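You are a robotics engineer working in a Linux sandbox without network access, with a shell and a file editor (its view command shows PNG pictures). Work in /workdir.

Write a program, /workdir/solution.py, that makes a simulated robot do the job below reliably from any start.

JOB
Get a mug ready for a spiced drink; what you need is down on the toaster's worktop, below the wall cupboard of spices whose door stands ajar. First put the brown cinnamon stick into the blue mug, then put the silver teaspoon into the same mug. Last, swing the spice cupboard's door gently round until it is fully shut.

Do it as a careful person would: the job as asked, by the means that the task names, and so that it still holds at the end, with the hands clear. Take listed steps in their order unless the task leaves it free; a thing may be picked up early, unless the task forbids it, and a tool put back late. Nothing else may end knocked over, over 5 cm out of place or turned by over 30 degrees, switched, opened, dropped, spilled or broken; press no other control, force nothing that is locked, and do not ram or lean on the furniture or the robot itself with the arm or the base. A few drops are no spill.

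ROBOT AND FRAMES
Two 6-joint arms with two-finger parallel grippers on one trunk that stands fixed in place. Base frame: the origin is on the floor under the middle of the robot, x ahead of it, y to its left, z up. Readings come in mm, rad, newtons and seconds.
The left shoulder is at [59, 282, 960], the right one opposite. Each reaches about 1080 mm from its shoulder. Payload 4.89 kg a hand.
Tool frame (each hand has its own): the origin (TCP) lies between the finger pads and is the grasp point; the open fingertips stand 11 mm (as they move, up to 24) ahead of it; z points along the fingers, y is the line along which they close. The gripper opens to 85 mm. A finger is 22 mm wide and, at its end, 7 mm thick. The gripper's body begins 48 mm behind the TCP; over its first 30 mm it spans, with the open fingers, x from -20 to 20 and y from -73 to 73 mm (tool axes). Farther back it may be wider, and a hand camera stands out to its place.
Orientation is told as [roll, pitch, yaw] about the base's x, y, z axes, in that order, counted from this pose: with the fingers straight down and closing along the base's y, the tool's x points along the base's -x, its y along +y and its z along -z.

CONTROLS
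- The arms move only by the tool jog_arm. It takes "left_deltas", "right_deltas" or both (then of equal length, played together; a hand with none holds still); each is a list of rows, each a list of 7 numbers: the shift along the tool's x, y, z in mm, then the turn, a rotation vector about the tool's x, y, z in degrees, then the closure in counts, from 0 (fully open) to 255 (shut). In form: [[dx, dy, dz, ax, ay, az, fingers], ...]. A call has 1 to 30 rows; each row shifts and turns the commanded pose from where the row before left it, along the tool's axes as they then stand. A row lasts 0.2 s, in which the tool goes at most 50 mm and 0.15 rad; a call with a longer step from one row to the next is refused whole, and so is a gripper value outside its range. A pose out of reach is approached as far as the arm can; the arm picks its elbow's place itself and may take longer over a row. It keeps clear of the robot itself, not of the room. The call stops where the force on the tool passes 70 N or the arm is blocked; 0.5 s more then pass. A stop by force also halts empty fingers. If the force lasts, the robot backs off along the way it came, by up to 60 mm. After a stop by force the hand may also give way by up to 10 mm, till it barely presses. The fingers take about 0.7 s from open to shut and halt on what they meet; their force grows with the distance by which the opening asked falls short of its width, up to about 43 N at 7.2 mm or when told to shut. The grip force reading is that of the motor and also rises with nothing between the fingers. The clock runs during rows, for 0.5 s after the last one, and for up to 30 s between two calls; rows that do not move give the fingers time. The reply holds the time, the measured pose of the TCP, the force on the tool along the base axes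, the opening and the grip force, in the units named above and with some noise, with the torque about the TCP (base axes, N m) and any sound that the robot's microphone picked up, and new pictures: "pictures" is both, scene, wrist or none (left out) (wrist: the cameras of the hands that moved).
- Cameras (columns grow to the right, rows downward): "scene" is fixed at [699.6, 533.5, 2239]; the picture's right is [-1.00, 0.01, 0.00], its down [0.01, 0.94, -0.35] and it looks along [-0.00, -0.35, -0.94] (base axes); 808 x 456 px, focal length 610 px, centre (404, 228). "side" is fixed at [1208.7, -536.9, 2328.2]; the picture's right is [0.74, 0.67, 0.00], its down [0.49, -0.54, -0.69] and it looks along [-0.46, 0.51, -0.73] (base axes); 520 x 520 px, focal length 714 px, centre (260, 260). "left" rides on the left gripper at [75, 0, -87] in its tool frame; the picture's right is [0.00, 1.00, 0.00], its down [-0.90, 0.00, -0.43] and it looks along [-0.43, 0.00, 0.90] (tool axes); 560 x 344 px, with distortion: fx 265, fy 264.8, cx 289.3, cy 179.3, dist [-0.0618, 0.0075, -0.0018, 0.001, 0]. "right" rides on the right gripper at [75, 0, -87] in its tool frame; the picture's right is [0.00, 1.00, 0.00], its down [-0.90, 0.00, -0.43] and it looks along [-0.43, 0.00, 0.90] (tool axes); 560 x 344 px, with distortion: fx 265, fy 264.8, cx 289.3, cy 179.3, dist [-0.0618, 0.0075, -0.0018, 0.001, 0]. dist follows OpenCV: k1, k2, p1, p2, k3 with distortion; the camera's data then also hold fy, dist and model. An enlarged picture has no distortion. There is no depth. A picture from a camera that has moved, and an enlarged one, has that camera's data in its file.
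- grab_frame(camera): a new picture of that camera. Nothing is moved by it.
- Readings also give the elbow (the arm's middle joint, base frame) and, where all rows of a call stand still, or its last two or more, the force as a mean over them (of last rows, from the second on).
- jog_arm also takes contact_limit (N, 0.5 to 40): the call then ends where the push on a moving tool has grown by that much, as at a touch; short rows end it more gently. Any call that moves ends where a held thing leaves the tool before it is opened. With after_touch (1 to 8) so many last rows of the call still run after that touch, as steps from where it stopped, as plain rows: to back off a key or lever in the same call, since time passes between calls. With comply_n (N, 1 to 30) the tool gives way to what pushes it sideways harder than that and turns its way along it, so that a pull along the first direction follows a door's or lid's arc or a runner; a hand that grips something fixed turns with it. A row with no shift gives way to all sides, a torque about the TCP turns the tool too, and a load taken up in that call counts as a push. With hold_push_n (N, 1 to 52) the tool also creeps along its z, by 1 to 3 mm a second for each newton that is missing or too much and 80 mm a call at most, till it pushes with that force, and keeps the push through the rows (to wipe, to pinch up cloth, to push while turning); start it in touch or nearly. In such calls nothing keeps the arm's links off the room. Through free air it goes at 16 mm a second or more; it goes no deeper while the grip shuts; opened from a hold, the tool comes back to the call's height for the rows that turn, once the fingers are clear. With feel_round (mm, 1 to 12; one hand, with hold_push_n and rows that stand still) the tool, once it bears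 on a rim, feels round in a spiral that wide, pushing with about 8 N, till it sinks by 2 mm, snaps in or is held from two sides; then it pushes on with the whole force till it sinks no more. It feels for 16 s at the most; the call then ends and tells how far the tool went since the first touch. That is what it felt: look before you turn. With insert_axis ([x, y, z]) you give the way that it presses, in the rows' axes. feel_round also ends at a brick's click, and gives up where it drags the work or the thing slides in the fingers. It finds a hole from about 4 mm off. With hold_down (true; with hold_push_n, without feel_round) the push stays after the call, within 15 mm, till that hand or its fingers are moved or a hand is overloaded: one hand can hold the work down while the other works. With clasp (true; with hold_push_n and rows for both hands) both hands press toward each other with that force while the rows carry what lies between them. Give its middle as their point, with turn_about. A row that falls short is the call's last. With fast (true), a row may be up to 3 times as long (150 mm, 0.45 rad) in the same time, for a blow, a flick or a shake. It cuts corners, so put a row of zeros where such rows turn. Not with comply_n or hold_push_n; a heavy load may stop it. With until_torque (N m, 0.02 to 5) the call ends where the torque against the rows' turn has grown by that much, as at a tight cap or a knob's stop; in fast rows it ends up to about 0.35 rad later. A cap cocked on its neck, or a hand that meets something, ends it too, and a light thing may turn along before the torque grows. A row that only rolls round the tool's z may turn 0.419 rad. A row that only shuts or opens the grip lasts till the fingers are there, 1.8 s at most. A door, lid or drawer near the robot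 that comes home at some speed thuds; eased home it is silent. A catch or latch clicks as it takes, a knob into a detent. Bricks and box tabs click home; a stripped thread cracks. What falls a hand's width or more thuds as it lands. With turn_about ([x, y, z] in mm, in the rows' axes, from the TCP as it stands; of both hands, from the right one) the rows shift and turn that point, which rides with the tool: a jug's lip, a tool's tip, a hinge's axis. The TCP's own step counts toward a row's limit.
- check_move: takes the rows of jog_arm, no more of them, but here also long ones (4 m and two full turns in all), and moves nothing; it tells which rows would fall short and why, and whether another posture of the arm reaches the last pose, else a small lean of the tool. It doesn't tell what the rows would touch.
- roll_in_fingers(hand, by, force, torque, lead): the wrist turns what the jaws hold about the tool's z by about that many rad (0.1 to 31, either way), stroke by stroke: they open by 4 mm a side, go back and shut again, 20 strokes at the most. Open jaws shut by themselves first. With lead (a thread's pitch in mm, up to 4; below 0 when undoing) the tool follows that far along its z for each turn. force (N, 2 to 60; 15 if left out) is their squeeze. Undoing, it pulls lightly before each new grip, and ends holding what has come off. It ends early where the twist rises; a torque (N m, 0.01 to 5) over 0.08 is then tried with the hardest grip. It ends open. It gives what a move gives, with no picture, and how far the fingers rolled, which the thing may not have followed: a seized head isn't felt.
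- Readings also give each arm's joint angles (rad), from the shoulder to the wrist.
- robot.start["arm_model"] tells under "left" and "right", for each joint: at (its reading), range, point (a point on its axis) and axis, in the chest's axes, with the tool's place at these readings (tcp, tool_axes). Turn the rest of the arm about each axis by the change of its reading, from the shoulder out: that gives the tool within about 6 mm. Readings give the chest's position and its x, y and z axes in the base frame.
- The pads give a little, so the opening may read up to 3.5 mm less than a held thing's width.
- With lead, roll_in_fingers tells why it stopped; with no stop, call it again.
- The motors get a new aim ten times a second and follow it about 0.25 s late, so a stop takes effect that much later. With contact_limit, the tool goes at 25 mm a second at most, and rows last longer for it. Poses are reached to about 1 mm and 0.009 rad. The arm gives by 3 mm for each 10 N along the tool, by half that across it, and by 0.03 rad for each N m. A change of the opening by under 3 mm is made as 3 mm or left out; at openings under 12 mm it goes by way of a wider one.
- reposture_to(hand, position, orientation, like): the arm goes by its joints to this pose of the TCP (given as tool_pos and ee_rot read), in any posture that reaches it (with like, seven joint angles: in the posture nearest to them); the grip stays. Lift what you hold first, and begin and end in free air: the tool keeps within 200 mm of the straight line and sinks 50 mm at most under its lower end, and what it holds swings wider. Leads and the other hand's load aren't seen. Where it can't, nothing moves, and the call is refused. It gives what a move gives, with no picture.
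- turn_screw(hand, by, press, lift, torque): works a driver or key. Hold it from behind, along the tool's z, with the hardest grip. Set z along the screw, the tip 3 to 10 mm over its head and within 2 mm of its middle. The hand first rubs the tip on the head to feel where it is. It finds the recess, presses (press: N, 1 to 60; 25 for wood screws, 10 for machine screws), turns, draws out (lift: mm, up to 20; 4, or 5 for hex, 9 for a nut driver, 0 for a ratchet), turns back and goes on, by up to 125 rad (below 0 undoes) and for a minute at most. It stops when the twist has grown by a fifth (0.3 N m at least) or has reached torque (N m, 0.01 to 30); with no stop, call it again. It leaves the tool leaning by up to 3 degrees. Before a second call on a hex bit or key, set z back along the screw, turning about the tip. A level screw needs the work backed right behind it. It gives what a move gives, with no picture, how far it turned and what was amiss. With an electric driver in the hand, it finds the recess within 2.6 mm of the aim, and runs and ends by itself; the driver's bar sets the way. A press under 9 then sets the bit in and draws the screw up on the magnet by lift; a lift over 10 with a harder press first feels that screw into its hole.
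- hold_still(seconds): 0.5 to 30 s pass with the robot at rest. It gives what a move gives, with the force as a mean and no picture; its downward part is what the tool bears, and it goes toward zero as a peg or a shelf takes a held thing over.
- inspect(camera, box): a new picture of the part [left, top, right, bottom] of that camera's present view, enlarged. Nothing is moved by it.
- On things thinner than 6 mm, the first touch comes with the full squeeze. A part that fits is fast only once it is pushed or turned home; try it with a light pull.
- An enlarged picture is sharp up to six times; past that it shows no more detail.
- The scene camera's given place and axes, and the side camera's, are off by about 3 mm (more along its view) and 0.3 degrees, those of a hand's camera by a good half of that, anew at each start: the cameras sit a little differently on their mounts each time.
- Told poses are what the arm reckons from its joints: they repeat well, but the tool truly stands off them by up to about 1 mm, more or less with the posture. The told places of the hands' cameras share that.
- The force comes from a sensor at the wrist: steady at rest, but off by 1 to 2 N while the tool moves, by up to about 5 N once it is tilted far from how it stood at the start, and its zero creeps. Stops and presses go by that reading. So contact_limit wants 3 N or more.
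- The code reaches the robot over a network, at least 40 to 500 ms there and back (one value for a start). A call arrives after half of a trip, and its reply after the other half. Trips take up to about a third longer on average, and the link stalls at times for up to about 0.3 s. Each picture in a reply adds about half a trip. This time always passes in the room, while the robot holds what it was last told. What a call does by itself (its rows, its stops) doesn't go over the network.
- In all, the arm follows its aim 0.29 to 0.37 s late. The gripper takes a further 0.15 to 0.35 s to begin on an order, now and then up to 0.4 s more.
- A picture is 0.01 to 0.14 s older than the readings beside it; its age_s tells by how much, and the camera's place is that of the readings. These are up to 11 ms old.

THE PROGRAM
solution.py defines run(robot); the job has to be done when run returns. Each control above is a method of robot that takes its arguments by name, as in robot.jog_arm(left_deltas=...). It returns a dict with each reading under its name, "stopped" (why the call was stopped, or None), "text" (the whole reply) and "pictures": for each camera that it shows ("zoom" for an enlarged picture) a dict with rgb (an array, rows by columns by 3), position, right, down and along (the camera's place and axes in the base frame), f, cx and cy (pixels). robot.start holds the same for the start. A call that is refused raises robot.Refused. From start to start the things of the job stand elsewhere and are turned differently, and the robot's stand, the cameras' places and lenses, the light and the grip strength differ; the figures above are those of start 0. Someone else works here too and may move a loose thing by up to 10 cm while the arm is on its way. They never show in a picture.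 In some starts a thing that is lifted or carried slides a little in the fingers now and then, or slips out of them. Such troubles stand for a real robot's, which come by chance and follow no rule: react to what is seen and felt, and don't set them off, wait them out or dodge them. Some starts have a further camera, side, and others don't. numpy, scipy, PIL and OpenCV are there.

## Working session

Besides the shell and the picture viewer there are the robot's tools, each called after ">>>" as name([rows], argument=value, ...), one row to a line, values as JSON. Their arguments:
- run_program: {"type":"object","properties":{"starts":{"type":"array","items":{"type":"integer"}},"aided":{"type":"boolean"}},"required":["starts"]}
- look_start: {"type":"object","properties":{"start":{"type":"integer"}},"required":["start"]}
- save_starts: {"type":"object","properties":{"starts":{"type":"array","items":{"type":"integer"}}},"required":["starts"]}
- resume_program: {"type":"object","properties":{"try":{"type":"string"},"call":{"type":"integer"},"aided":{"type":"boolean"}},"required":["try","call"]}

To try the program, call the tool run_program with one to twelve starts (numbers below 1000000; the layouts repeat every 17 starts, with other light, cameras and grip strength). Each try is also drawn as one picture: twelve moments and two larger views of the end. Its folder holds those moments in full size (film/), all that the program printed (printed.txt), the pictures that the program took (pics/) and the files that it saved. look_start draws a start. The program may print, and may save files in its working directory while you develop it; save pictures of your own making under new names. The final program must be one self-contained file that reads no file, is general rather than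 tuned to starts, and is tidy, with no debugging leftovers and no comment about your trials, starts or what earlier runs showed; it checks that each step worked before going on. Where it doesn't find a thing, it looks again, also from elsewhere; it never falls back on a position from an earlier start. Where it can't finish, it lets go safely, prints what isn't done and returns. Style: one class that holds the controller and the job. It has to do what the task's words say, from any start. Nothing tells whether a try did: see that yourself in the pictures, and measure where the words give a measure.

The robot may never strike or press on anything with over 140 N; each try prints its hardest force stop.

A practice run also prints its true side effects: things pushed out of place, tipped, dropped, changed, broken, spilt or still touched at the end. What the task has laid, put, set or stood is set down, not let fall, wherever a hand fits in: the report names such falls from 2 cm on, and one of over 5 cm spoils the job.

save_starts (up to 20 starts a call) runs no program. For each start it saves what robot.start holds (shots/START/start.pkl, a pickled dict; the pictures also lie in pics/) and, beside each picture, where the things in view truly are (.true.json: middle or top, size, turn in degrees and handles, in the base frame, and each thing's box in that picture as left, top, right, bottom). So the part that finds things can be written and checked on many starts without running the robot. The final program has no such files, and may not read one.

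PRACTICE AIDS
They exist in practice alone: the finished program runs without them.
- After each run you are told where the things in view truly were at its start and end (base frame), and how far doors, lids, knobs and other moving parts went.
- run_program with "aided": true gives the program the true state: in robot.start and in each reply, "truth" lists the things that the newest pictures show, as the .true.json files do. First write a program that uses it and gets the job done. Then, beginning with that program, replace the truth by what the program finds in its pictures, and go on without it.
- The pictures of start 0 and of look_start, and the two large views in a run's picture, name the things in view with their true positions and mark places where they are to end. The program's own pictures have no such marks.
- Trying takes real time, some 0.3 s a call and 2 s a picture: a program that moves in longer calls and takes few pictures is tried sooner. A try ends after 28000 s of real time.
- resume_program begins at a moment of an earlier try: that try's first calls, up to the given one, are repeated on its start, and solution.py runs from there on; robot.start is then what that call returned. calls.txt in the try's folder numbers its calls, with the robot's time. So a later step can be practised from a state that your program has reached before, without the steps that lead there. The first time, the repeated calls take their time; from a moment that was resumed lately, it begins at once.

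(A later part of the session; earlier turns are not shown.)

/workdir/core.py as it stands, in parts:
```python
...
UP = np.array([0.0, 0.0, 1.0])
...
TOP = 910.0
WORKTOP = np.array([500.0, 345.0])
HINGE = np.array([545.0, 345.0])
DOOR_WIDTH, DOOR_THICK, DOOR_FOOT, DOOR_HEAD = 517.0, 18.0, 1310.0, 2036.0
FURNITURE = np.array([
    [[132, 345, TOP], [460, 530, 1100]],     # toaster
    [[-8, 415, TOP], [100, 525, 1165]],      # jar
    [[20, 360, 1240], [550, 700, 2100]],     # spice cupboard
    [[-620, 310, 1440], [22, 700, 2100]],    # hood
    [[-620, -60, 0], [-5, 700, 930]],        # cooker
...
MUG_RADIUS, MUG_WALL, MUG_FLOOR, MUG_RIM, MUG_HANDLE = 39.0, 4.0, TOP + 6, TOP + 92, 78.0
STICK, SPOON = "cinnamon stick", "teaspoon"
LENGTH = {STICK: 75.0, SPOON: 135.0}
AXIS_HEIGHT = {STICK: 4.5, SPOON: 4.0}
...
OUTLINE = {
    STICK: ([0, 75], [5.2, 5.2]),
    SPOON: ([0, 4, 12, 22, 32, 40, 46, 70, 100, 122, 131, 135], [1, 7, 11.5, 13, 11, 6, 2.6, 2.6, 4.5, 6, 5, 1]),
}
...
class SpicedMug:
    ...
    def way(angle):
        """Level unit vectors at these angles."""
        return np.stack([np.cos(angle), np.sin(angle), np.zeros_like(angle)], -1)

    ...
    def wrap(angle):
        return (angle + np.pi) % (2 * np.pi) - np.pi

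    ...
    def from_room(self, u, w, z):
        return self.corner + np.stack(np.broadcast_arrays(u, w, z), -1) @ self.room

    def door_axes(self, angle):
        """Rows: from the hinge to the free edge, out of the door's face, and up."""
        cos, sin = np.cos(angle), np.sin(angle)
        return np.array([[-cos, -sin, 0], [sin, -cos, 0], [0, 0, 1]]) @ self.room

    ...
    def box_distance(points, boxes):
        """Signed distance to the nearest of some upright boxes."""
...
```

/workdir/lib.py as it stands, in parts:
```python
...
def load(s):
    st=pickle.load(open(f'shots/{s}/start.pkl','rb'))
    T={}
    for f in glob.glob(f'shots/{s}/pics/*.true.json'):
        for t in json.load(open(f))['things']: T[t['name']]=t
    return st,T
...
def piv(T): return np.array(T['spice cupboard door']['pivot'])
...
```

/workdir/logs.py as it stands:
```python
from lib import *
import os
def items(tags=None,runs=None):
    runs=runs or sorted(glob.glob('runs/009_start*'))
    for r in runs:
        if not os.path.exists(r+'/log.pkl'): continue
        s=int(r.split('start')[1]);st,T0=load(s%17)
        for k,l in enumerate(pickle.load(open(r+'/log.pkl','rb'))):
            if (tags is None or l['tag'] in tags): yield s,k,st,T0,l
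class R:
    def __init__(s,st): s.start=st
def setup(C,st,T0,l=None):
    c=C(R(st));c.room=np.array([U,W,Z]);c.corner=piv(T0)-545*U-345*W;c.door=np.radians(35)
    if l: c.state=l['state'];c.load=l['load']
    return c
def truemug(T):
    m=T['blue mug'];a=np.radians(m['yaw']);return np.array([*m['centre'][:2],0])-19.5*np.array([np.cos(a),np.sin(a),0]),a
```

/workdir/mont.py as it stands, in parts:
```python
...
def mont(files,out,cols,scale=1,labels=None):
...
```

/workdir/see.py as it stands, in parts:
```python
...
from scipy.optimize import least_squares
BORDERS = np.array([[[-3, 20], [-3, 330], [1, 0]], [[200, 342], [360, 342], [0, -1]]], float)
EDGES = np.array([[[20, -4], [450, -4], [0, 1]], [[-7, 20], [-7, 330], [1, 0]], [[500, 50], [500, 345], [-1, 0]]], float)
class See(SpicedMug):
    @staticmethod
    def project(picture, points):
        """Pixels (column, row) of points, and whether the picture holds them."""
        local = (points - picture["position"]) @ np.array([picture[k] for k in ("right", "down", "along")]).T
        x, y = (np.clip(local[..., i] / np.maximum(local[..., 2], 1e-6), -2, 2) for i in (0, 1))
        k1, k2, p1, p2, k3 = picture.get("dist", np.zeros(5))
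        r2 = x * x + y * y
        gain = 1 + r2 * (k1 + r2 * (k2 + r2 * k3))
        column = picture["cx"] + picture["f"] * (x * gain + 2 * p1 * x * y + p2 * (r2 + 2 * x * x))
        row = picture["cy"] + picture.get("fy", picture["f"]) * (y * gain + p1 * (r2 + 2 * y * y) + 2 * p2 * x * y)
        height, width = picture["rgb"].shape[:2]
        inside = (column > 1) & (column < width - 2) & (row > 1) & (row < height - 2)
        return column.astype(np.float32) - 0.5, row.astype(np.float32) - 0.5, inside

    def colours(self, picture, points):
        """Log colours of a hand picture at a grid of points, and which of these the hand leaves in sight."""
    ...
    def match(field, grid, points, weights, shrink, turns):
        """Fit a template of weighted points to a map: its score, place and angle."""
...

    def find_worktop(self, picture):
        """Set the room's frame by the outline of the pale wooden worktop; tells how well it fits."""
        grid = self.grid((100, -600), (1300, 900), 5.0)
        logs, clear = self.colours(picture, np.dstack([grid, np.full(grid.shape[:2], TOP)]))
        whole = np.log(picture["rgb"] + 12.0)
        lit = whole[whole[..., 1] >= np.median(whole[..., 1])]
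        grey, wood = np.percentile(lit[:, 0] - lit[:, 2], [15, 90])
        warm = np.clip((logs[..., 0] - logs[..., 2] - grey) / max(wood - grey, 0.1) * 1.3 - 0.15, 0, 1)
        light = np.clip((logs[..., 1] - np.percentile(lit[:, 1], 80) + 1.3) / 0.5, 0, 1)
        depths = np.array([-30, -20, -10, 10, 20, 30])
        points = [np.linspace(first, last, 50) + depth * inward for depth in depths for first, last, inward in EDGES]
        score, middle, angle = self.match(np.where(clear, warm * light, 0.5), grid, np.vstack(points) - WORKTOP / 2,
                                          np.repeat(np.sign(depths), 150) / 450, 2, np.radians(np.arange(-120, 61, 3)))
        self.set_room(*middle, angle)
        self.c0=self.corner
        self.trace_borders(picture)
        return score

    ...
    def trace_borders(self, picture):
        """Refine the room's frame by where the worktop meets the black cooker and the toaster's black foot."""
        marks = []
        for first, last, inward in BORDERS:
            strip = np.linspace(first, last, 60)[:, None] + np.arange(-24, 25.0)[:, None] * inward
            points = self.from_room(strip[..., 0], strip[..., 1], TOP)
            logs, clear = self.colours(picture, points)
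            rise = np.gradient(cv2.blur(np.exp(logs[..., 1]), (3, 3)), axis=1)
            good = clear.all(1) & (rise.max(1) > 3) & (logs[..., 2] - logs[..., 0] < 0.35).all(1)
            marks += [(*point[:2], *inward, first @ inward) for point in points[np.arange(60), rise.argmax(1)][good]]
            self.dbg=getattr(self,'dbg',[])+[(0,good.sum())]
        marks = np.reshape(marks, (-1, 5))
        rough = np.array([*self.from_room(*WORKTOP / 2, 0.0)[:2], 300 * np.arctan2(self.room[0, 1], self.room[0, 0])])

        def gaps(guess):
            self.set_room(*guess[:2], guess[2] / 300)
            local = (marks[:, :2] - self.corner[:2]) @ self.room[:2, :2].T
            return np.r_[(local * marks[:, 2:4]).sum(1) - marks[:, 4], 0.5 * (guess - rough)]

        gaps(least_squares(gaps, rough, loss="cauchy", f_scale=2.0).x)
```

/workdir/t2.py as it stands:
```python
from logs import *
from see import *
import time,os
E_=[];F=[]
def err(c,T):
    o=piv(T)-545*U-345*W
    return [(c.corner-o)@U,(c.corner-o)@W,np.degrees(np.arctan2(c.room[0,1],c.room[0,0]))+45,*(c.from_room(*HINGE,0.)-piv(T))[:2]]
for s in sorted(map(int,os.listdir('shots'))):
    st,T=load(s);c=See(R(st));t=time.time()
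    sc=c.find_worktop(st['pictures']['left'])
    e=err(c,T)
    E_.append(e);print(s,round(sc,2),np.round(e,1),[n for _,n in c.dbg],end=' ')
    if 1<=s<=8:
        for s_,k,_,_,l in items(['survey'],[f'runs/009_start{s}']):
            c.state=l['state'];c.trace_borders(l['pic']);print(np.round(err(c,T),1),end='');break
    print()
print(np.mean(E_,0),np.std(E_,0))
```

View /workdir/v/a.png

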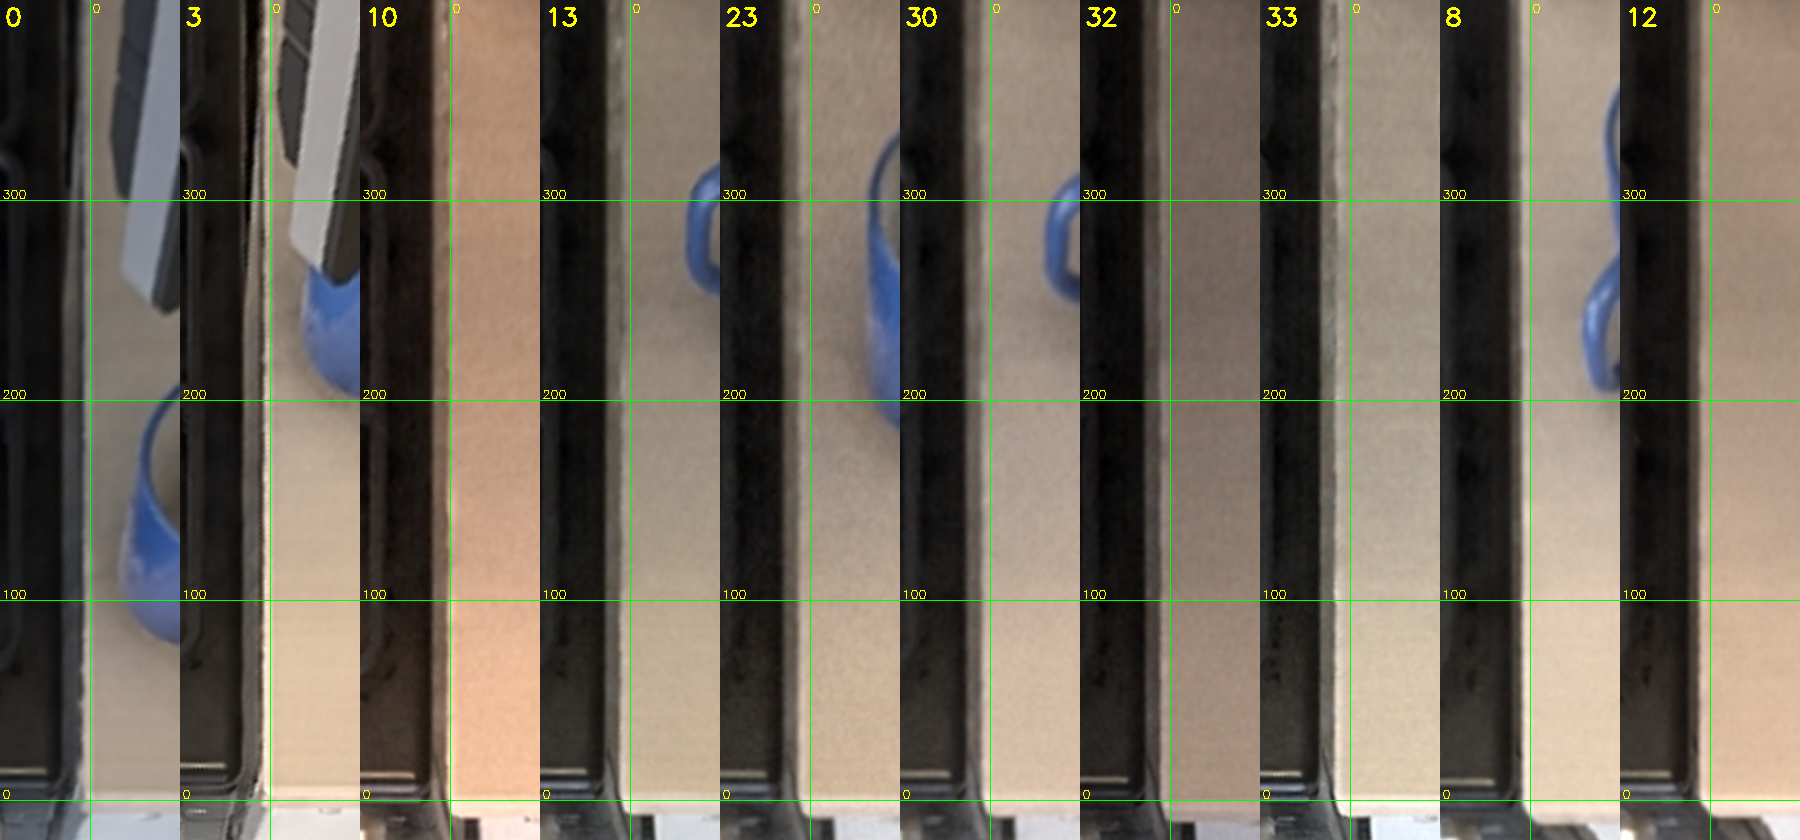

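```bash
cd /workdir && python3 - <<'E'
s=open('see.py').read()
s=s.replace("cv2.blur(np.exp(logs[..., 1]), (3, 3))","cv2.blur(logs[..., 1], (3, 3))").replace("rise.max(1) > 3","rise.max(1) > 0.05")
s=s.replace("[[-3, 20], [-3, 330], [1, 0]], [[200, 342], [360, 342], [0, -1]]","[[-11, 20], [-11, 330], [1, 0]], [[200, 343], [360, 343], [0, -1]]")
s=s.replace("self.c0=self.corner","self.c0=self.corner,self.room")
open('see.py','w').write(s)
s=open('t2.py').read()
s=s.replace("    print()","    c.corner,c.room=c.c0;F.append(err(c,T));print()")+"print('coarse',np.mean(F,0),np.std(F,0),np.abs(F).max(0));print(np.abs(E_).max(0))"
s=s.replace("[n for _,n in c.dbg]","''")
open('t2.py','w').write(s)
E
python3 t2.py
```

```text
0 0.44 [-2.5 -0.4  0.3 -1.3  4.9]  
1 0.43 [-2.6  2.9  0.5  1.4  9.4]  [-2.9  7.8  0.5  4.7 13.3]
2 0.48 [-2.2  3.1  0.1  0.8  4.5]  [  9.8 -12.5   3.9   6.2  27.1]
3 0.46 [-2.7  9.1  0.2  5.  10.4]  [-4.9 14.4  0.4  7.7 18. ]
4 0.61 [ 8.3  2.   0.1  7.5 -3.4]  [13.2  4.3  0.8 14.3  2.6]
5 0.61 [-0.9 -2.8  0.2 -2.   1.2]  [-0.4 -0.8  0.4  0.2  4.1]
6 0.61 [-2.6  0.7  0.6  0.1  8.6]  [-0.9  1.7  1.1  3.2 14.5]
7 0.67 [4.8 2.2 0.2 5.4 0. ]  [ 8.7  4.1  0.7 10.8  4.7]
8 0.67 [ 8.4 -8.7  1.7  3.7  6.3]  [ 6.4 -2.9  1.1  5.   5.1]
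9 0.49 [-5.1 -3.4  0.2 -5.6  2.9]  
10 0.64 [ 1.4 -2.  -0.  -0.5 -2.6]  
11 0.6 [ 3.9 -6.1  1.2  1.3  6.4]  
12 0.73 [ 5.7 -9.8  1.2 -0.1  2.2]  
13 0.64 [-2.3  2.2 -0.1 -0.3  2.2]  
14 0.65 [ 7.9 -8.5  1.4  2.9  3.9]  
15 0.59 [-1.2 -0.   0.1 -0.7  1.8]  
16 0.63 [ 2.  -0.7  0.1  1.2 -0.9]  
17 0.44 [ 5.7 -1.2  0.1  3.3 -4.1]  
18 0.48 [-2.8 -4.1  0.5 -3.8  4.1]  
19 0.49 [-5.1  1.7 -0.3 -3.1  1.6]  
20 0.46 [-3.9 -4.4  0.6 -4.3  6.5]  
21 0.64 [ 6.2 -2.7  1.5  5.9  9.9]  
22 0.6 [ 0.1 -2.2  0.3 -0.8  1.2]  
23 0.64 [-2.9 -1.3  0.1 -2.6  2.6]  
24 0.67 [7.4 4.  0.3 8.7 0.4]  
25 0.65 [ 8.5 -2.6  0.1  4.3 -7.1]  
26 0.5 [-5.1  4.6  0.1 -0.1  8.2]  
27 0.62 [-1.   0.5  0.2  0.2  3.6]  
28 0.58 [ 8.8 -8.4  2.   4.9 10.4]  
29 0.72 [ 8.3 -4.8  0.9  4.5  0.2]  
30 0.63 [-0.9 -2.7  0.4 -1.7  2.7]  
31 0.7 [ 5.5 -1.6  1.4  6.  10.2]  
32 0.66 [-1.3 -3.7  0.4 -2.6  2.4]  
33 0.67 [-4.4 -1.5  0.1 -4.   2.9]  
34 0.48 [-5.9 -5.1 -0.4 -8.8 -3.7]  
35 0.46 [-3.3 -1.   0.3 -2.3  4.9]  
36 0.48 [-4.8  1.5 -0.4 -3.4 -0.5]  
[ 0.80080384 -1.48880157  0.42738423  0.51867978  3.08605754] [4.84612165 3.97025545 0.5790203  3.88059709 4.31197187]
coarse [-1.15431957  1.45390537  0.46410408  1.2601135   6.96258777] [4.32405928 3.07046912 0.89262918 3.87137762 7.1400326 ] [11.823874    7.59289242  3.29997457 12.76410138 25.07534306]
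[ 8.76635962  9.7620661   2.04422996  8.75140634 10.42425547]
```

```bash
cd /workdir && python3 - <<'E'
s=open('see.py').read()
a=s.index('    def find_worktop');
s=s[:a]+'''    def woodiness(self, picture, points):
        """How much like pale wood the picture is at these points (0 to 1), and which of them are in sight."""
        logs, clear = self.colours(picture, points)
        whole = np.log(picture["rgb"] + 12.0)
        lit = whole[whole[..., 1] >= np.median(whole[..., 1])]
        grey, wood = np.percentile(lit[:, 0] - lit[:, 2], [15, 90])
        warm = (logs[..., 0] - logs[..., 2] - grey) / max(wood - grey, 0.1) * 1.3 - 0.15
        light = (logs[..., 1] - np.percentile(lit[:, 1], 80) + 1.3) / 0.5
        return np.clip(warm, 0, 1) * np.clip(light, 0, 1), clear

    def set_room(self, x, y, angle):
        self.room = np.array([self.way(angle), self.way(angle + np.pi / 2), UP])
        self.corner = np.array([x, y, 0]) - np.append(WORKTOP / 2, 0) @ self.room

    def find_worktop(self, picture):
        """Set the room's frame by the worktop's outline; tells whether that was in the picture."""
        grid = self.grid((100, -600), (1300, 900), 5.0)
        wood, clear = self.woodiness(picture, np.dstack([grid, np.full(grid.shape[:2], TOP)]))
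        depths = np.array([-30, -20, -10, 10, 20, 30])
        points = [np.linspace(first, last, 50) + depth * inward for depth in depths for first, last, inward in EDGES[:3]]
        score, middle, angle = self.match(np.where(clear, wood, 0.5), grid, np.vstack(points) - WORKTOP / 2,
                                          np.repeat(np.sign(depths), 150) / 450, 2, np.radians(np.arange(-120, 61, 3)))
        self.set_room(*middle, angle)
        self.c0=self.corner,self.room
        marks = []
        for first, last, inward in EDGES:
            strip = np.linspace(first, last, 50)[:, None] + np.arange(-26, 27.0)[:, None] * inward
            points = self.from_room(strip[..., 0], strip[..., 1], TOP)
            wood, clear = self.woodiness(picture, points)
            rise = np.gradient(cv2.blur(wood, (5, 3)), axis=1)
            good = clear.all(1) & (wood[:, -8:].mean(1) > wood.min(1) + 0.35)
            marks += [(*point[:2], *inward, first @ inward) for point in points[np.arange(50), rise.argmax(1)][good]]
        marks = np.reshape(marks, (-1, 5))

        def gaps(guess):
            self.set_room(*guess[:2], guess[2] / 300)
            return ((marks[:, :2] - self.corner[:2]) @ self.room[:2, :2].T * marks[:, 2:4]).sum(1) - marks[:, 4]

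        if score < 0.3 or len(marks) < 40:
            return False
        gaps(least_squares(gaps, [*middle, 300 * angle], loss="cauchy", f_scale=4.0).x)
        return score
'''
import re
s=re.sub(r"BORDERS = .*\n","",s)
s=re.sub(r"EDGES = .*\n","EDGES = np.array([[[20, -5], [450, -5], [0, 1]], [[-9, 20], [-9, 330], [1, 0]], [[500, 50], [500, 345], [-1, 0]],\n                  [[200, 340], [360, 340], [0, -1]]], float)\n",s)
open('see.py','w').write(s)
s=open('t2.py').read()
s=s.replace("1<=s<=8","0")
open('t2.py','w').write(s)
E
python3 t2.py
```

```text
0 0.43 [ 3.9 -1.2  1.   4.2  7.1]  
1 0.42 [ 1.3 11.  -0.6  7.3  0.8]  
2 0.48 [ 4.8 -4.8  1.8  4.2 13.4]  
3 0.45 [ 6.1  1.4  2.2 10.2 20.7]  
4 0.6 [ 4.6 -0.2  0.7  4.7  4. ]  
5 0.6 [-2.4 -1.7  0.4 -1.9  5.4]  
6 0.61 [-2.4  0.6  0.9  0.8 11.9]  
7 0.67 [ 1.9 -1.2  0.9  2.7  8. ]  
8 0.67 [ 4.8 -5.9  1.2  2.1  5.7]  
9 0.49 [ 0.7 -6.4  1.5 -0.6 11.2]  
10 0.64 [-1.3  4.7 -0.5  1.3 -0.8]  
11 0.6 [-0.8 -2.7  0.7 -0.8  6.4]  
12 0.72 [-1.9 -1.4  0.2 -2.   2.2]  
13 0.64 [-2.4  2.8  0.1  0.6  4.9]  
14 0.65 [ 2.9 -4.2  0.9  1.2  4.5]  
15 0.59 [-1.  -1.8  0.6 -0.6  5.5]  
16 0.63 [ 1.8 -1.3  0.4  1.2  1.7]  
17 0.43 [ 4.2 -1.6  0.7  3.4  3.1]  
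18 0.48 [ 3.  -1.9  0.6  2.1  2.6]  
19 0.49 [ 0.8 -3.6  1.   0.4  7.9]  
20 0.45 [ 1.6 -5.8  1.2 -0.1  8.2]  
21 0.64 [ 6.  -0.4  1.4  7.2 10.7]  
22 0.6 [-0.2 -0.3  0.4  0.6  4. ]  
23 0.64 [-3.7  0.1  0.3 -1.8  6.1]  
24 0.67 [ 4.9 -0.1  1.1  6.   8.8]  
25 0.65 [ 2.3 -0.5 -0.   1.3 -2. ]  
26 0.5 [ 0.  10.  -0.3  6.5  4.2]  
27 0.62 [-0.9  0.2  0.7  1.1  7.9]  
28 0.58 [0.5 1.  0.5 2.3 5.8]  
29 0.72 [ 5.  -0.9  0.3  3.7 -0.8]  
30 0.62 [-1.7 -1.6  0.5 -1.1  5.6]  
31 0.7 [ 2.2 -0.5  1.3  4.2 12.2]  
32 0.65 [-1.6 -3.5  0.5 -2.5  3.6]  
33 0.67 [-5.9  0.2  0.  -3.9  4.8]  
34 0.48 [-1.2 -3.4 -0.3 -4.  -4.6]  
35 0.46 [ 3.  -3.   1.3  3.  10.1]  
36 0.47 [ 1.7 -1.7  0.4  1.1  2.5]  
[ 1.10290677 -0.804528    0.64509914  1.72885203  5.75300526] [2.89871258 3.52915714 0.59906848 3.15428153 4.68821002]
coarse [0.25791908 2.36260205 0.47484892 2.93471477 6.72315151] [4.17076491 3.01482998 0.84540981 3.71610012 6.86447795] [11.74435803  6.64597263  3.17806546 14.18402923 23.69863568]
[ 6.05168234 11.02411513  2.17262057 10.16066519 20.65292056]
```

```bash
cd /workdir && cat > t3.py <<'E'
from logs import *
from see import *
import see
A=[]
for s in sorted(map(int,os.listdir('shots'))):
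    st,T=load(s);c=setup(See,st,T);p=st['pictures']['left'];row=[]
    for first,last,inward in EDGES:
        strip = np.linspace(first, last, 50)[:, None] + np.arange(-26, 27.0)[:, None] * inward
        wood,clear=c.woodiness(p,c.from_room(strip[...,0],strip[...,1],TOP))
        rise = np.gradient(cv2.blur(wood, (5, 3)), axis=1)
        good = clear.all(1) & (wood[:, -8:].mean(1) > wood.min(1) + 0.35)
        row.append(np.median(strip[np.arange(50),rise.argmax(1)][good]@abs(inward)) if good.sum()>5 else np.nan)
    A.append(row)
A=np.array(A);print(np.nanmedian(A,0),np.nanstd(A,0));print(A.T)
E
python3 t3.py
```

```text
[ -6.  -9. 498. 342.] [3.16550989 2.53247714 3.26042719 3.27657422]
[[ -5.    6.   -6.   -2.   -5.   -7.   -4.   -6.   -9.   -8.    1.   -8.
   -6.   -5.   -9.   -7.   -6.   -6.   -6.   -6.   -8.   -4.   -4.   -6.
   -4.   -5.    5.   -5.   -3.   -6.   -5.   -5.   -8.   -6.   -8.   -6.
   -6. ]
 [ -6.   -8.   -6.   -7.   -6.  -13.  -15.  -10.   -8.   -9.   -8.  -11.
  -10.  -12.   -9.  -12.   -8.   -6.   -7.   -8.   -9.  -10.  -10.  -13.
   -8.   -6.   -8.  -12.   -8.   -5.  -12.  -11.  -12.  -15.   -9.   -8.
   -8. ]
 [  nan   nan   nan   nan 501.  496.  497.  500.  504.    nan 498.  497.
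  491.  499.  501.    nan   nan   nan   nan   nan   nan 502.    nan 494.
  503.  497.    nan 499.  496.  501.  495.  500.  498.  493.    nan   nan
    nan]
 [343.  347.  346.  352.  344.  341.  346.  345.  341.5 340.  341.  342.
  339.  344.  341.  342.  341.  342.  340.  342.  340.  348.  341.  342.
  347.  339.  348.  344.  343.  341.  340.  348.  339.  341.  335.  343.5
  341. ]]
```

```bash
cd /workdir && python3 - <<'E'
import re
s=open('see.py').read()
s=re.sub(r"EDGES = .*\n.*\n","EDGES = np.array([[[20, -6], [450, -6], [0, 1]], [[-9, 20], [-9, 330], [1, 0]], [[498, 50], [498, 345], [-1, 0]],\n                  [[220, 343], [320, 343], [0, -1]]], float)\n",s)
s=s.replace("f_scale=4.0","f_scale=1.5").replace("(wood[:, -8:].mean(1) > wood.min(1) + 0.35)","(wood[:, -8:].mean(1) > wood.min(1) + 0.35) & (wood[:, :8].mean(1) < 0.5 + (inward[1] < 0))")
open('see.py','w').write(s)
E
python3 t2.py | tail -42
```

```text
0 0.44 [-5.3  1.5 -0.2 -3.1  2.7]  
1 0.43 [ -0.1  13.8  -2.    4.4 -11.6]  
2 0.48 [ 4.  -0.4  0.4  3.5  1.5]  
3 0.46 [ 4.   3.2  1.2  7.9 12.5]  
4 0.6 [ 3.1  0.9  0.1  2.9 -1. ]  
5 0.61 [-4.7 -1.  -0.2 -4.5  0.8]  
6 0.61 [-4.7  1.1  0.3 -1.8  7.6]  
7 0.67 [-0.2  0.1  0.3  0.6  3.3]  
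8 0.67 [ 2.1 -4.5  0.5 -0.6  0.6]  
9 0.49 [-1.1 -0.7 -0.5 -2.5 -5.1]  
10 0.64 [-0.7  7.1 -0.4  3.4  0.8]  
11 0.6 [-1.9 -1.6  0.1 -2.2  1.2]  
12 0.73 [-1.4 -3.4 -0.2 -3.8 -3.2]  
13 0.64 [-3.3  1.3 -0.1 -1.7  2. ]  
14 0.65 [ 0.8 -3.2  0.2 -1.1 -0.3]  
15 0.59 [-2.7 -0.6 -0.1 -2.6  0.5]  
16 0.63 [ 0.3  0.  -0.2 -0.2 -2.1]  
17 0.44 [ 1.6  0.5 -0.3  0.6 -4.5]  
18 0.48 [ 1.7  0.  -0.5 -0.  -6.6]  
19 0.49 [-0.1  1.3 -0.6 -0.5 -5. ]  
20 0.46 [ 0.1 -1.8 -0.2 -1.7 -3.6]  
21 0.64 [ 5.8 -2.2  1.3  5.7  9.2]  
22 0.6 [-2.6  0.5 -0.3 -2.3 -1.4]  
23 0.64 [-4.8 -0.2 -0.1 -3.8  2.1]  
24 0.67 [3.1 1.  0.5 4.1 3.9]  
25 0.65 [ 2.8 -3.  -0.1 -0.5 -5.4]  
26 0.5 [-0.6 12.4 -0.7  6.5  1.2]  
27 0.62 [-2.8  0.8  0.1 -1.3  3.3]  
28 0.58 [ 0.3  1.5 -0.1  1.  -0.4]  
29 0.72 [ 3.3  0.2 -0.3  1.6 -5.9]  
30 0.63 [-3.8 -0.4 -0.2 -3.5  0.1]  
31 0.7 [0.9 0.  0.8 2.6 8.6]  
32 0.66 [-3.3 -3.  -0.  -4.6 -0.3]  
33 0.67 [-6.6 -0.  -0.3 -5.4  1.7]  
34 0.48 [ -2.6  -0.6  -1.7  -6.7 -16.8]  
35 0.46 [ 1.7  0.3 -0.   1.4 -1.1]  
36 0.48 [ 0.2  1.7 -0.7 -0.4 -6.9]  
[-0.47763874  0.60585749 -0.11431529 -0.22811516 -0.48110261] [2.94124675 3.60295765 0.60769388 3.3650617  5.46281321]
coarse [0.52131508 3.63688897 0.38631971 3.8086335  6.46443842] [4.15367603 2.98987715 0.8587836  3.72561475 7.09691624] [11.84436724  7.91724555  3.10702814 15.33909115 25.45373765]
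[ 6.62634369 13.81971199  1.96559679  7.88752376 16.84288463]
```

```bash
cd /workdir && cp see.py see_bak.py && for v in 'loss="soft_l1", f_scale=1.0' 'loss="soft_l1", f_scale=3.0' 'loss="cauchy", f_scale=3.0'; do sed "s/loss=\"cauchy\", f_scale=1.5/$v/" see_bak.py > see.py; echo $v; python3 t2.py | tail -3 | grep -v coarse; done; sed "s/loss=\"cauchy\", f_scale=1.5/loss=\"soft_l1\", f_scale=1.0/" see_bak.py > see.py; python3 t2.py | awk '{print}' | egrep '^(1|3|21|34|26|6|31) '
```

```text
loss="soft_l1", f_scale=1.0
[-0.5351737   0.71045537 -0.14333335 -0.26652364 -0.68520097] [2.96349767 3.2797211  0.60199524 3.31784615 5.20884248]
[ 7.15261734 13.42029604  1.80840081  7.79861445 14.54794177]
loss="soft_l1", f_scale=3.0
[-0.68839028  0.75229796 -0.12452963 -0.29796788 -0.34096751] [3.08230562 3.26650361 0.59834332 3.32822067 4.92875335]
[ 7.73468806 12.90922534  1.62146397  7.59764423 12.27663345]
loss="cauchy", f_scale=3.0
[-0.44628174  0.64303183 -0.14392382 -0.25503375 -0.80168082] [2.93937952 3.34056006 0.62097459 3.25419494 5.33230899]
[ 7.06009911 13.85164052  1.92859658  7.72431003 15.49559041]
1 0.43 [ -0.4  13.4  -1.8   4.5 -10. ]  
3 0.46 [ 4.   3.1  1.2  7.8 12.4]  
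6 0.61 [-4.7  1.2  0.3 -1.8  7.5]  
21 0.64 [ 5.3 -1.5  1.2  5.5  8.5]  
26 0.5 [-0.3 11.6 -0.6  6.4  1.7]  
31 0.7 [ 1.  -0.1  0.8  2.6  8.3]  
34 0.48 [ -2.7  -1.3  -1.4  -6.5 -14.5]  
```

```bash
cd /workdir && sed "s/loss=\"cauchy\", f_scale=1.5/loss=\"soft_l1\", f_scale=3.0/" see_bak.py > see.py && cat >> see.py <<'E'

    def door_edges(self, picture, angles):
        """For each opening of the door, how much of its outline lies on edges in a fixed camera's picture."""
        logs = cv2.GaussianBlur(np.log(picture["rgb"] + np.float32(20)), (0, 0), 1.2)
        slopes = np.stack([cv2.Sobel(logs, -1, 1, 0), cv2.Sobel(logs, -1, 0, 1)], -1) / 8
        lines = [np.linspace((DOOR_WIDTH, side, DOOR_FOOT), end, 60) for side in (0, -DOOR_THICK)
                 for end in ((DOOR_WIDTH, side, DOOR_HEAD), (100, side, DOOR_FOOT))]
        points = np.array([lines @ self.door_axes(angle) for angle in angles]) + self.from_room(*HINGE, 0.0)
        column, row, inside = self.project(picture, points)
        along = np.stack([column[..., -1] - column[..., 0], row[..., -1] - row[..., 0]], -1)[..., None, :]
        along /= np.linalg.norm(along, axis=-1, keepdims=True) + 1e-6
        across = along[..., ::-1] * [1, -1]
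        best = 0
        for shift in range(-6, 7):
            at = [np.clip(np.rint(v + shift * across[..., i]).astype(int), 0, size - 1)
                  for v, i, size in ((row, 1, logs.shape[0]), (column, 0, logs.shape[1]))]
            slope = slopes[at[0], at[1]]
            step, drift = (((slope * way[..., None, :]).sum(-1) ** 2).sum(-1) for way in (across, along))
            edge = inside * step / (step + 30 * drift + 0.03 ** 2)
            best = np.maximum(best, edge.mean(-1) * (1 - (shift / 9) ** 2))
        return best
E
cat > t4.py <<'E'
from logs import *
from see import *
import time
ang=np.radians(np.arange(8,100.1,0.5))
for s in sorted(map(int,os.listdir('shots'))):
    st,T=load(s);c=See(R(st));c.find_worktop(st['pictures']['left']);out=[];t=time.time()
    tip=piv(T)+517*(-np.cos(np.radians(35))*U-np.sin(np.radians(35))*W)
    S={k:c.door_edges(st['pictures'][k],ang).sum(-1) for k in ('scene','side') if k in st['pictures']}
    S['both']=sum(S.values())
    for k,v in S.items():
        i=v.argmax();other=v[abs(ang-ang[i])>np.radians(6)].max()
        e=c.from_room(*HINGE,0.)+517*c.door_axes(ang[i])[0]-tip
        out.append('%s %.1f %.2f/%.2f (%3.0f %3.0f)'%(k,np.degrees(ang[i]),v[i],other,*e[:2]))
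    print(s,*out,round(time.time()-t,1),sep='  ')
E
python3 t4.py
```

```text
0  scene 34.0 1.98/0.72 (  4   8)  side 36.0 1.67/0.72 (  1 -10)  both 36.0 3.29/1.21 (  1 -10)  0.3
1  scene 35.5 2.13/1.22 (  6   2)  side 35.5 1.65/1.38 (  6   2)  both 35.5 3.77/2.56 (  6   2)  0.3
2  scene 34.5 2.01/0.99 (  2   2)  side 34.5 2.06/2.02 (  2   2)  both 34.5 4.07/2.44 (  2   2)  0.3
3  scene 34.5 1.74/1.08 (  7   6)  side 34.5 2.09/1.10 (  7   6)  both 34.5 3.83/2.04 (  7   6)  0.3
4  scene 35.5 2.10/0.97 (  2  -6)  side 34.5 2.31/1.10 (  4   3)  both 35.5 4.22/1.85 (  2  -6)  0.3
5  scene 35.0 1.86/1.19 ( -4   2)  side 35.0 2.32/1.40 ( -4   2)  both 35.0 4.18/2.57 ( -4   2)  0.3
6  scene 35.5 1.85/1.18 ( -3   0)  side 35.0 2.26/1.18 ( -2   5)  both 35.5 3.94/2.31 ( -3   0)  0.5
7  scene 34.5 1.85/0.98 (  1   5)  side 34.5 2.09/0.75 (  1   5)  both 34.5 3.94/1.71 (  1   5)  0.4
8  scene 34.5 1.99/1.06 (  0  -0)  side 34.5 1.96/1.88 (  0  -0)  both 34.5 3.95/2.59 (  0  -0)  0.4
9  scene 35.0 2.26/0.99 ( -3   0)  side 34.5 2.13/0.80 ( -2   5)  both 35.0 4.30/1.71 ( -3   0)  0.4
10  scene 36.0 2.47/1.26 ( -1  -6)  side 36.5 1.94/0.75 ( -2 -10)  both 36.0 4.40/1.32 ( -1  -6)  0.4
11  scene 35.0 1.90/1.09 ( -2   0)  side 17.5 2.11/1.93 ( 48 149)  both 35.0 3.81/2.89 ( -2   0)  0.3
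12  scene 35.5 2.05/1.21 ( -4  -1)  side 21.0 2.04/1.77 ( 36 123)  both 35.5 3.72/2.98 ( -4  -1)  0.3
13  scene 35.5 2.36/1.10 ( -2  -0)  side 20.5 1.95/1.89 ( 38 129)  both 35.5 4.19/2.81 ( -2  -0)  0.3
14  scene 34.5 2.38/0.95 ( -0   2)  side 34.5 1.98/0.73 ( -0   2)  both 34.5 4.37/1.62 ( -0   2)  0.3
15  scene 35.5 1.74/1.06 ( -3  -3)  side 35.0 2.03/0.82 ( -3   1)  both 35.5 3.74/1.81 ( -3  -3)  0.3
16  scene 35.0 2.43/0.87 ( -0  -1)  side 35.0 2.04/1.93 ( -0  -1)  both 35.0 4.47/2.44 ( -0  -1)  0.3
17  scene 34.5 2.07/0.97 (  2   3)  side 34.0 2.39/2.07 (  3   7)  both 34.5 4.40/2.46 (  2   3)  0.3
18  scene 35.5 2.41/1.09 (  0  -5)  side 35.5 1.98/0.77 (  0  -5)  both 35.5 4.38/1.79 (  0  -5)  0.3
19  scene 35.0 2.03/0.70 ( -1   0)  side 34.5 2.55/1.18 ( -0   5)  both 35.0 4.53/1.75 ( -1   0)  0.3
20  scene 35.0 2.04/1.03 ( -3  -2)  side 34.0 2.75/1.60 ( -1   7)  both 35.0 4.61/2.63 ( -3  -2)  0.3
21  scene 34.0 1.78/1.28 (  5   7)  side 34.5 2.08/0.72 (  4   3)  both 34.5 3.79/1.67 (  4   3)  0.3
22  scene 35.0 1.92/1.10 ( -1   2)  side 35.0 2.29/1.53 ( -1   2)  both 35.0 4.21/2.61 ( -1   2)  0.3
23  scene 35.5 2.48/0.82 ( -4  -0)  side 35.0 1.88/0.83 ( -4   4)  both 35.5 4.34/1.44 ( -4  -0)  0.3
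24  scene 34.5 1.76/1.06 (  4   4)  side 34.5 2.15/0.69 (  4   4)  both 34.5 3.91/1.64 (  4   4)  0.3
25  scene 35.0 2.08/1.21 (  0  -2)  side 35.0 1.93/0.67 (  0  -2)  both 35.0 4.00/1.85 (  0  -2)  0.3
26  scene 36.0 1.81/1.26 (  6  -3)  side 35.5 2.12/0.81 (  6   2)  both 35.5 3.85/2.07 (  6   2)  0.3
27  scene 35.5 2.10/1.11 ( -2  -2)  side 16.5 2.18/2.05 ( 53 160)  both 35.0 3.84/3.04 ( -1   3)  0.3
28  scene 35.0 2.00/1.01 (  2   3)  side 35.0 2.12/0.97 (  2   3)  both 35.0 4.12/1.85 (  2   3)  0.3
29  scene 36.0 1.97/1.41 (  1 -12)  side 34.0 1.92/1.24 (  4   6)  both 35.5 3.54/1.81 (  1  -7)  0.3
30  scene 36.0 2.19/1.24 ( -5  -7)  side 34.5 2.20/0.66 ( -2   6)  both 35.5 4.17/1.89 ( -4  -2)  0.3
31  scene 35.0 1.81/1.00 (  1   1)  side 35.5 1.97/0.99 (  1  -4)  both 35.0 3.64/1.45 (  1   1)  0.5
32  scene 35.5 2.13/1.09 ( -5  -4)  side 34.0 2.07/0.78 ( -3   9)  both 35.5 3.66/1.81 ( -5  -4)  0.5
33  scene 36.0 2.12/1.15 ( -6  -3)  side 34.5 1.70/1.15 ( -4  10)  both 35.5 3.72/2.22 ( -6   1)  0.3
34  scene 35.0 2.53/1.06 ( -5  -2)  side 34.0 1.76/1.75 ( -3   7)  both 35.0 4.27/2.81 ( -5  -2)  0.3
35  scene 34.5 2.01/1.07 (  2   4)  side 36.0 2.37/0.73 ( -1  -9)  both 35.0 4.33/1.38 (  1  -0)  0.3
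36  scene 35.5 2.03/1.25 ( -1  -5)  side 35.5 1.94/0.67 ( -1  -5)  both 35.5 3.98/1.28 ( -1  -5)  0.3
```

```bash
cd /workdir && cat >> see.py <<'E'

    def chart(self, picture, height):
        """A map of the worktop at this height: its grid, points, log colours and what is in sight."""
        grid = self.grid((-50, -50), WORKTOP + (50, 90), 1.0)
        points = self.from_room(grid[..., 0], grid[..., 1], height)
        return grid, points, *self.colours(picture, points)

    def blueness(self, picture, points):
        """How much like the mug's glaze the picture is at these points (0 to 1, and 0.3 where hidden)."""
        logs, clear = self.colours(picture, points)
        whole = np.log(picture["rgb"][::4, ::4] + 12.0)
        wood = np.percentile(whole[..., 0] - whole[..., 2], 85)
        return np.where(clear, np.clip((wood - logs[..., 0] + logs[..., 2] - 0.4) / 0.5, 0, 1), 0.3)

    def behind_mug(self, picture, points, margin):
        """Which points the mug's body covers in this picture."""
        to_camera = picture["position"] - points
        reach = to_camera[..., :2] * np.clip((MUG_RIM + margin - points[..., 2:]) / to_camera[..., 2:], 0, 1)
        offset = self.mug[:2] - points[..., :2]
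        part = np.clip((offset * reach).sum(-1) / ((reach ** 2).sum(-1) + 1e-9), 0, 1)
        return np.linalg.norm(offset - part[..., None] * reach, axis=-1) < MUG_RADIUS + margin

    def find_mug(self, picture):
        """The score and place of the best blue ring at the height of the mug's rim."""
        grid = self.grid((-50, -50), WORKTOP + (50, 90), 1.0)
        blue = self.blueness(picture, self.from_room(grid[..., 0], grid[..., 1], MUG_RIM))
        ring = self.way(np.linspace(0, 2 * np.pi, 90, endpoint=False))[:, :2]
        radii, weights = np.array([[20, 28, 32, 36, 38, 42.5], [-0.2, -0.2, -0.4, 0.5, 0.5, -0.2]])
        score, place, _ = self.match(blue, grid, np.vstack([r * ring for r in radii]), np.repeat(weights, 90) / 90, 2, [0])
        self.field=blue
        return score, self.from_room(*place, 0.0)

    def handle_votes(self, picture):
        """For each way that the mug's handle may point, how well the picture agrees."""
        points = self.mug + self.way(HANDLE_WAYS)[:, None] * HANDLE_LINE[:, :1] + HANDLE_LINE[:, 1:] * UP
        votes = np.where(self.behind_mug(picture, points, 2), 0, self.blueness(picture, points) - 0.3)
        return votes.mean(1)

    def find_lying(self, picture, name):
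        """The score and the (tip, tail) of the best match for the stick or the spoon on the worktop."""
        grid = self.grid((-50, -50), WORKTOP + (50, 90), 1.0)
        points = self.from_room(grid[..., 0], grid[..., 1], TOP + AXIS_HEIGHT[name])
        logs, clear = self.colours(picture, points)
        local = np.dstack([grid, np.full(grid.shape[:2], TOP + 1)])
        clear &= (grid > 4).all(-1) & (grid[..., 0] < WORKTOP[0] - 6) & (self.box_distance(local, FURNITURE[:2]) > 10)
        clear &= cv2.dilate(np.uint8(self.blueness(picture, points) > 0.6), np.ones((7, 7))) == 0
        if self.mug is not None:
            clear &= ~self.behind_mug(picture, points, 4)
        shades = np.dstack([logs[..., 1], logs[..., 0] - logs[..., 2], logs[..., 0] - logs[..., 1]])
        plain = clear.astype(np.float32)
        for size in (61, 41, 31):
            def spread(image):
                return cv2.blur(cv2.blur(image, (size, size)), (size, size))
            light, warmth, red = np.moveaxis(shades - spread(shades * plain[..., None]) / (spread(plain)[..., None] + 1e-6), -1, 0)
            plain = clear / (1 + (light / 0.12) ** 4 + (warmth / 0.06) ** 4)
        brown = np.clip(red / 0.2 - 0.4, 0, 1)
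        steel = np.clip(np.hypot(light / 0.35, np.minimum(warmth, 0) / 0.14) - 0.15, 0, 1) * (1 - brown)
        shape = self.grid((-10, -22), (LENGTH[name] + 10, 23), 1.5).reshape(-1, 2)
        beyond = np.hypot(np.maximum(abs(shape[:, 0] - LENGTH[name] / 2) - LENGTH[name] / 2, 0),
                          np.maximum(abs(shape[:, 1]) - np.interp(shape[:, 0], *OUTLINE[name]), 0))
        inner, outer = beyond == 0, (beyond > 1.5) & (beyond < 8)
        weights = inner / inner.sum() - 0.8 * outer / outer.sum()
        field = np.where(clear, brown if name == STICK else steel, 0.3)
        score, middle, angle = self.match(field, grid, (shape - (LENGTH[name] / 2, 0))[inner | outer], weights[inner | outer], 2,
                                          np.radians(np.arange(0, 180 if name == STICK else 360, 5)))
        self.field=field
        half = self.way(angle) @ self.room * LENGTH[name] / 2
        return score, self.from_room(*middle, 0.0) + np.array([-half, half])
E
sed -i 's/^class See/HANDLE_WAYS=np.radians(np.arange(0,360,5.))\nHANDLE_LINE=np.array([[48,989],[56,989],[64,988],[71,981],[73,972],[73,962],[73,952],[71,943],[64,936],[56,935],[48,935]],float)\nclass See/' see.py
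cat > t5.py <<'E'
from logs import *
from see import *
import time,sys
def ev(c,p,T,tag,F,names=(STICK,SPOON)):
    t=time.time();sc,m=c.find_mug(p);tm,ta=truemug(T);out='%-10s mug %.2f e%5.1f'%(tag,sc,np.linalg.norm(m-tm));f=[c.field]
    c.mug=m if sc>0.35 else tm
    v=c.handle_votes(p);out+=' h %.2f e%4.0f'%(v.max(),np.degrees(c.wrap(HANDLE_WAYS[v.argmax()]-ta)))
    for n in names:
        sc,ends=c.find_lying(p,n);tr=T[n];d=c.way(np.radians(tr['yaw']));e=ends.mean(0)[:2]-tr['centre'][:2];f.append(c.field)
        a=np.arctan2(*(ends[1]-ends[0])[1::-1])-np.radians(tr['yaw']);a=c.wrap(a) if n==SPOON else c.wrap(2*a)/2
        out+=' | %s %.2f'%(n[:4],sc)+(' al%5.1f ac%5.1f a%5.1f'%(e@d[:2],d[0]*e[1]-d[1]*e[0],np.degrees(a)) if np.hypot(*e)<40 else ' '*18+'far' ) +('' if tr['centre'][2]<920 else ' UP')
    print(out,'%.1f'%(time.time()-t));F.append(np.uint8(255*np.dstack((f+f+f)[:3])[::-1]))
if __name__=='__main__':
  F=[];lab=[]
  if sys.argv[1]=='s':
    for s in sorted(map(int,os.listdir('shots')))[int(sys.argv[2]):int(sys.argv[3])]:
        st,T=load(s);T={**load(s%17)[1],**T};c=See(R(st));p=st['pictures']['left'];c.find_worktop(p);ev(c,p,T,str(s),F);lab.append(s)
  else:
    for s,k,st,T0,l in items(sys.argv[1].split(',')):
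        c=setup(See,st,T0,l);ev(c,l['pic'],l['T'],f"{s} {l['tag']}",F);lab.append(s)
  mont(F[:30],'v/a.png',6,0.5,lab)
E
python3 t5.py s 0 37
```

```text
0          mug 0.24 e  1.9 h -0.05 e   1 | cinn 0.57 al -1.6 ac -2.2 a -2.9 | teas 0.77 al  1.7 ac -1.2 a  1.3 1.2
1          mug 0.17 e  1.3 h 0.02 e   0 | cinn 0.59 al  3.9 ac -4.2 a -1.8 | teas 0.53 al  1.2 ac -5.3 a  0.5 1.2
2          mug 0.18 e  3.7 h 0.09 e-145 | cinn 0.75 al  4.9 ac -3.9 a -1.1 | teas 0.86 al -5.8 ac -2.1 a  1.0 1.3
3          mug 0.08 e 71.0 h 0.00 e   6 | cinn 0.94 al -0.4 ac -8.4 a -0.0 | teas 0.55 al 10.0 ac -3.3 a  1.1 1.1
4          mug 0.23 e  2.4 h 0.19 e   3 | cinn 0.83 al  2.2 ac -3.9 a -0.8 | teas 0.61 al  4.6 ac -1.8 a  0.5 1.3
5          mug 0.17 e  5.7 h 0.24 e   4 | cinn 0.20                  far | teas 0.63 al -2.1 ac  0.6 a -1.0 1.2
6          mug 0.11 e 79.2 h 0.00 e -27 | cinn 0.87 al -2.2 ac  2.0 a  0.7 | teas 0.76 al -6.1 ac -2.4 a -1.2 1.4
7          mug 0.13 e 78.2 h 0.27 e  -1 | cinn 0.90 al  2.7 ac  0.3 a -0.2 | teas 0.66 al -4.6 ac -1.1 a  1.0 1.2
8          mug 0.16 e  7.9 h 0.28 e   1 | cinn 0.76 al -1.8 ac -2.5 a  0.1 | teas 0.70 al  2.5 ac -1.6 a -0.5 1.3
9          mug 0.19 e  8.4 h 0.27 e 118 | cinn 0.20                  far | teas 0.60 al -1.4 ac  0.0 a  0.9 1.1
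10         mug 0.18 e  6.3 h 0.24 e  -1 | cinn 0.94 al -2.3 ac -2.4 a -0.7 | teas 0.59 al -0.6 ac -2.6 a  1.8 1.2
11         mug 0.28 e  5.3 h 0.02 e-156 | cinn 0.87 al  0.9 ac  0.7 a  0.0 | teas 0.57 al -0.6 ac -1.2 a -2.6 1.6
12         mug 0.15 e  7.2 h -0.00 e-123 | cinn 0.87 al -2.0 ac -0.6 a -0.5 | teas 0.60 al -0.0 ac  5.2 a  2.3 1.2
13         mug 0.14 e 60.4 h 0.31 e  -2 | cinn 0.94 al  1.2 ac  1.7 a -0.1 | teas 0.83 al -0.4 ac -0.9 a  0.9 1.2
14         mug 0.15 e  6.4 h 0.19 e  -1 | cinn 0.91 al  1.4 ac  1.2 a  0.0 | teas 0.44 al  2.9 ac -1.2 a  1.0 1.2
15         mug 0.10 e  5.4 h 0.16 e  62 | cinn 0.93 al -0.2 ac  0.3 a  0.2 | teas 0.79 al -1.0 ac  0.6 a -1.2 1.3
16         mug 0.17 e  6.1 h 0.14 e-104 | cinn 0.83 al -4.1 ac  1.4 a -0.3 | teas 0.78 al  2.6 ac -1.7 a  0.4 1.3
17         mug 0.17 e  3.7 h -0.08 e   1 | cinn 0.50 al -0.6 ac -0.9 a -4.0 | teas 0.81 al -1.1 ac -1.6 a  1.0 1.3
18         mug 0.16 e  6.9 h -0.00 e 160 | cinn 0.49 al -1.6 ac -0.5 a -2.8 | teas 0.41 al  1.0 ac  1.9 a  1.4 1.1
19         mug 0.15 e  6.9 h 0.10 e-145 | cinn 0.78 al  0.7 ac  0.5 a -1.1 | teas 0.76 al -1.6 ac -0.9 a  0.7 1.3
20         mug 0.08 e 78.9 h 0.07 e-149 | cinn 0.91 al -0.2 ac  1.9 a -0.1 | teas 0.62 al -1.4 ac  0.4 a  1.5 1.5
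21         mug 0.21 e  2.8 h -0.06 e  -2 | cinn 0.90 al  4.1 ac -3.5 a -0.7 | teas 0.65 al  6.3 ac  0.5 a  0.7 1.7
22         mug 0.21 e  3.3 h 0.37 e  -1 | cinn 0.20                  far | teas 0.76 al -4.6 ac -0.7 a -0.8 1.2
23         mug 0.11 e 78.2 h 0.05 e 178 | cinn 0.91 al -1.8 ac  0.2 a  0.2 | teas 0.79 al -3.6 ac -1.6 a -1.4 1.2
24         mug 0.14 e 78.4 h 0.13 e  -1 | cinn 0.92 al  5.0 ac  2.2 a  0.2 | teas 0.59 al -6.5 ac -4.3 a  1.3 1.5
25         mug 0.18 e  6.6 h 0.31 e   1 | cinn 0.83 al  2.1 ac -0.8 a -0.3 | teas 0.75 al -0.7 ac  1.0 a -1.0 1.2
26         mug 0.15 e  4.3 h 0.22 e  -2 | cinn 0.20                  far | teas 0.59 al  5.0 ac  1.9 a -0.6 1.1
27         mug 0.17 e 75.9 h 0.21 e  -1 | cinn 0.88 al  1.2 ac -0.6 a -0.3 | teas 0.57 al  1.1 ac  1.2 a  2.0 1.2
28         mug 0.27 e  2.2 h -0.03 e-156 | cinn 0.88 al -1.1 ac -2.0 a  0.1 | teas 0.44 al -4.4 ac -0.8 a -4.2 1.1
29         mug 0.17 e  3.8 h 0.07 e   2 | cinn 0.91 al  3.5 ac -0.3 a -0.4 | teas 0.52 al -1.9 ac -2.8 a  2.9 1.2
30         mug 0.15 e 61.4 h 0.25 e   3 | cinn 0.90 al -1.7 ac  0.0 a  0.4 | teas 0.81 al -0.5 ac  0.8 a  1.3 1.3
31         mug 0.21 e  5.6 h 0.24 e  -1 | cinn 0.87 al -3.0 ac -2.0 a -0.0 | teas 0.68 al  3.7 ac  3.2 a  0.7 1.2
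32         mug 0.10 e  8.0 h 0.22 e  67 | cinn 0.93 al -0.6 ac -1.2 a  0.2 | teas 0.79 al -0.0 ac -0.6 a -0.7 1.2
33         mug 0.16 e 33.1 h 0.20 e-109 | cinn 0.89 al  2.4 ac -0.7 a -0.3 | teas 0.80 al -3.9 ac  1.6 a  0.0 1.2
34         mug 0.20 e  5.8 h -0.10 e   1 | cinn 0.47 al  1.9 ac  0.4 a -7.7 | teas 0.64 al -3.1 ac  3.0 a  1.5 1.1
35         mug 0.13 e  4.3 h -0.03 e  -5 | cinn 0.50 al -0.0 ac  0.0 a -2.0 | teas 0.34 al  0.1 ac  0.4 a  1.3 1.1
36         mug 0.18 e  7.0 h 0.16 e-145 | cinn 0.86 al -0.1 ac  0.6 a -0.6 | teas 0.85 al -2.0 ac -0.7 a  0.5 1.1
```

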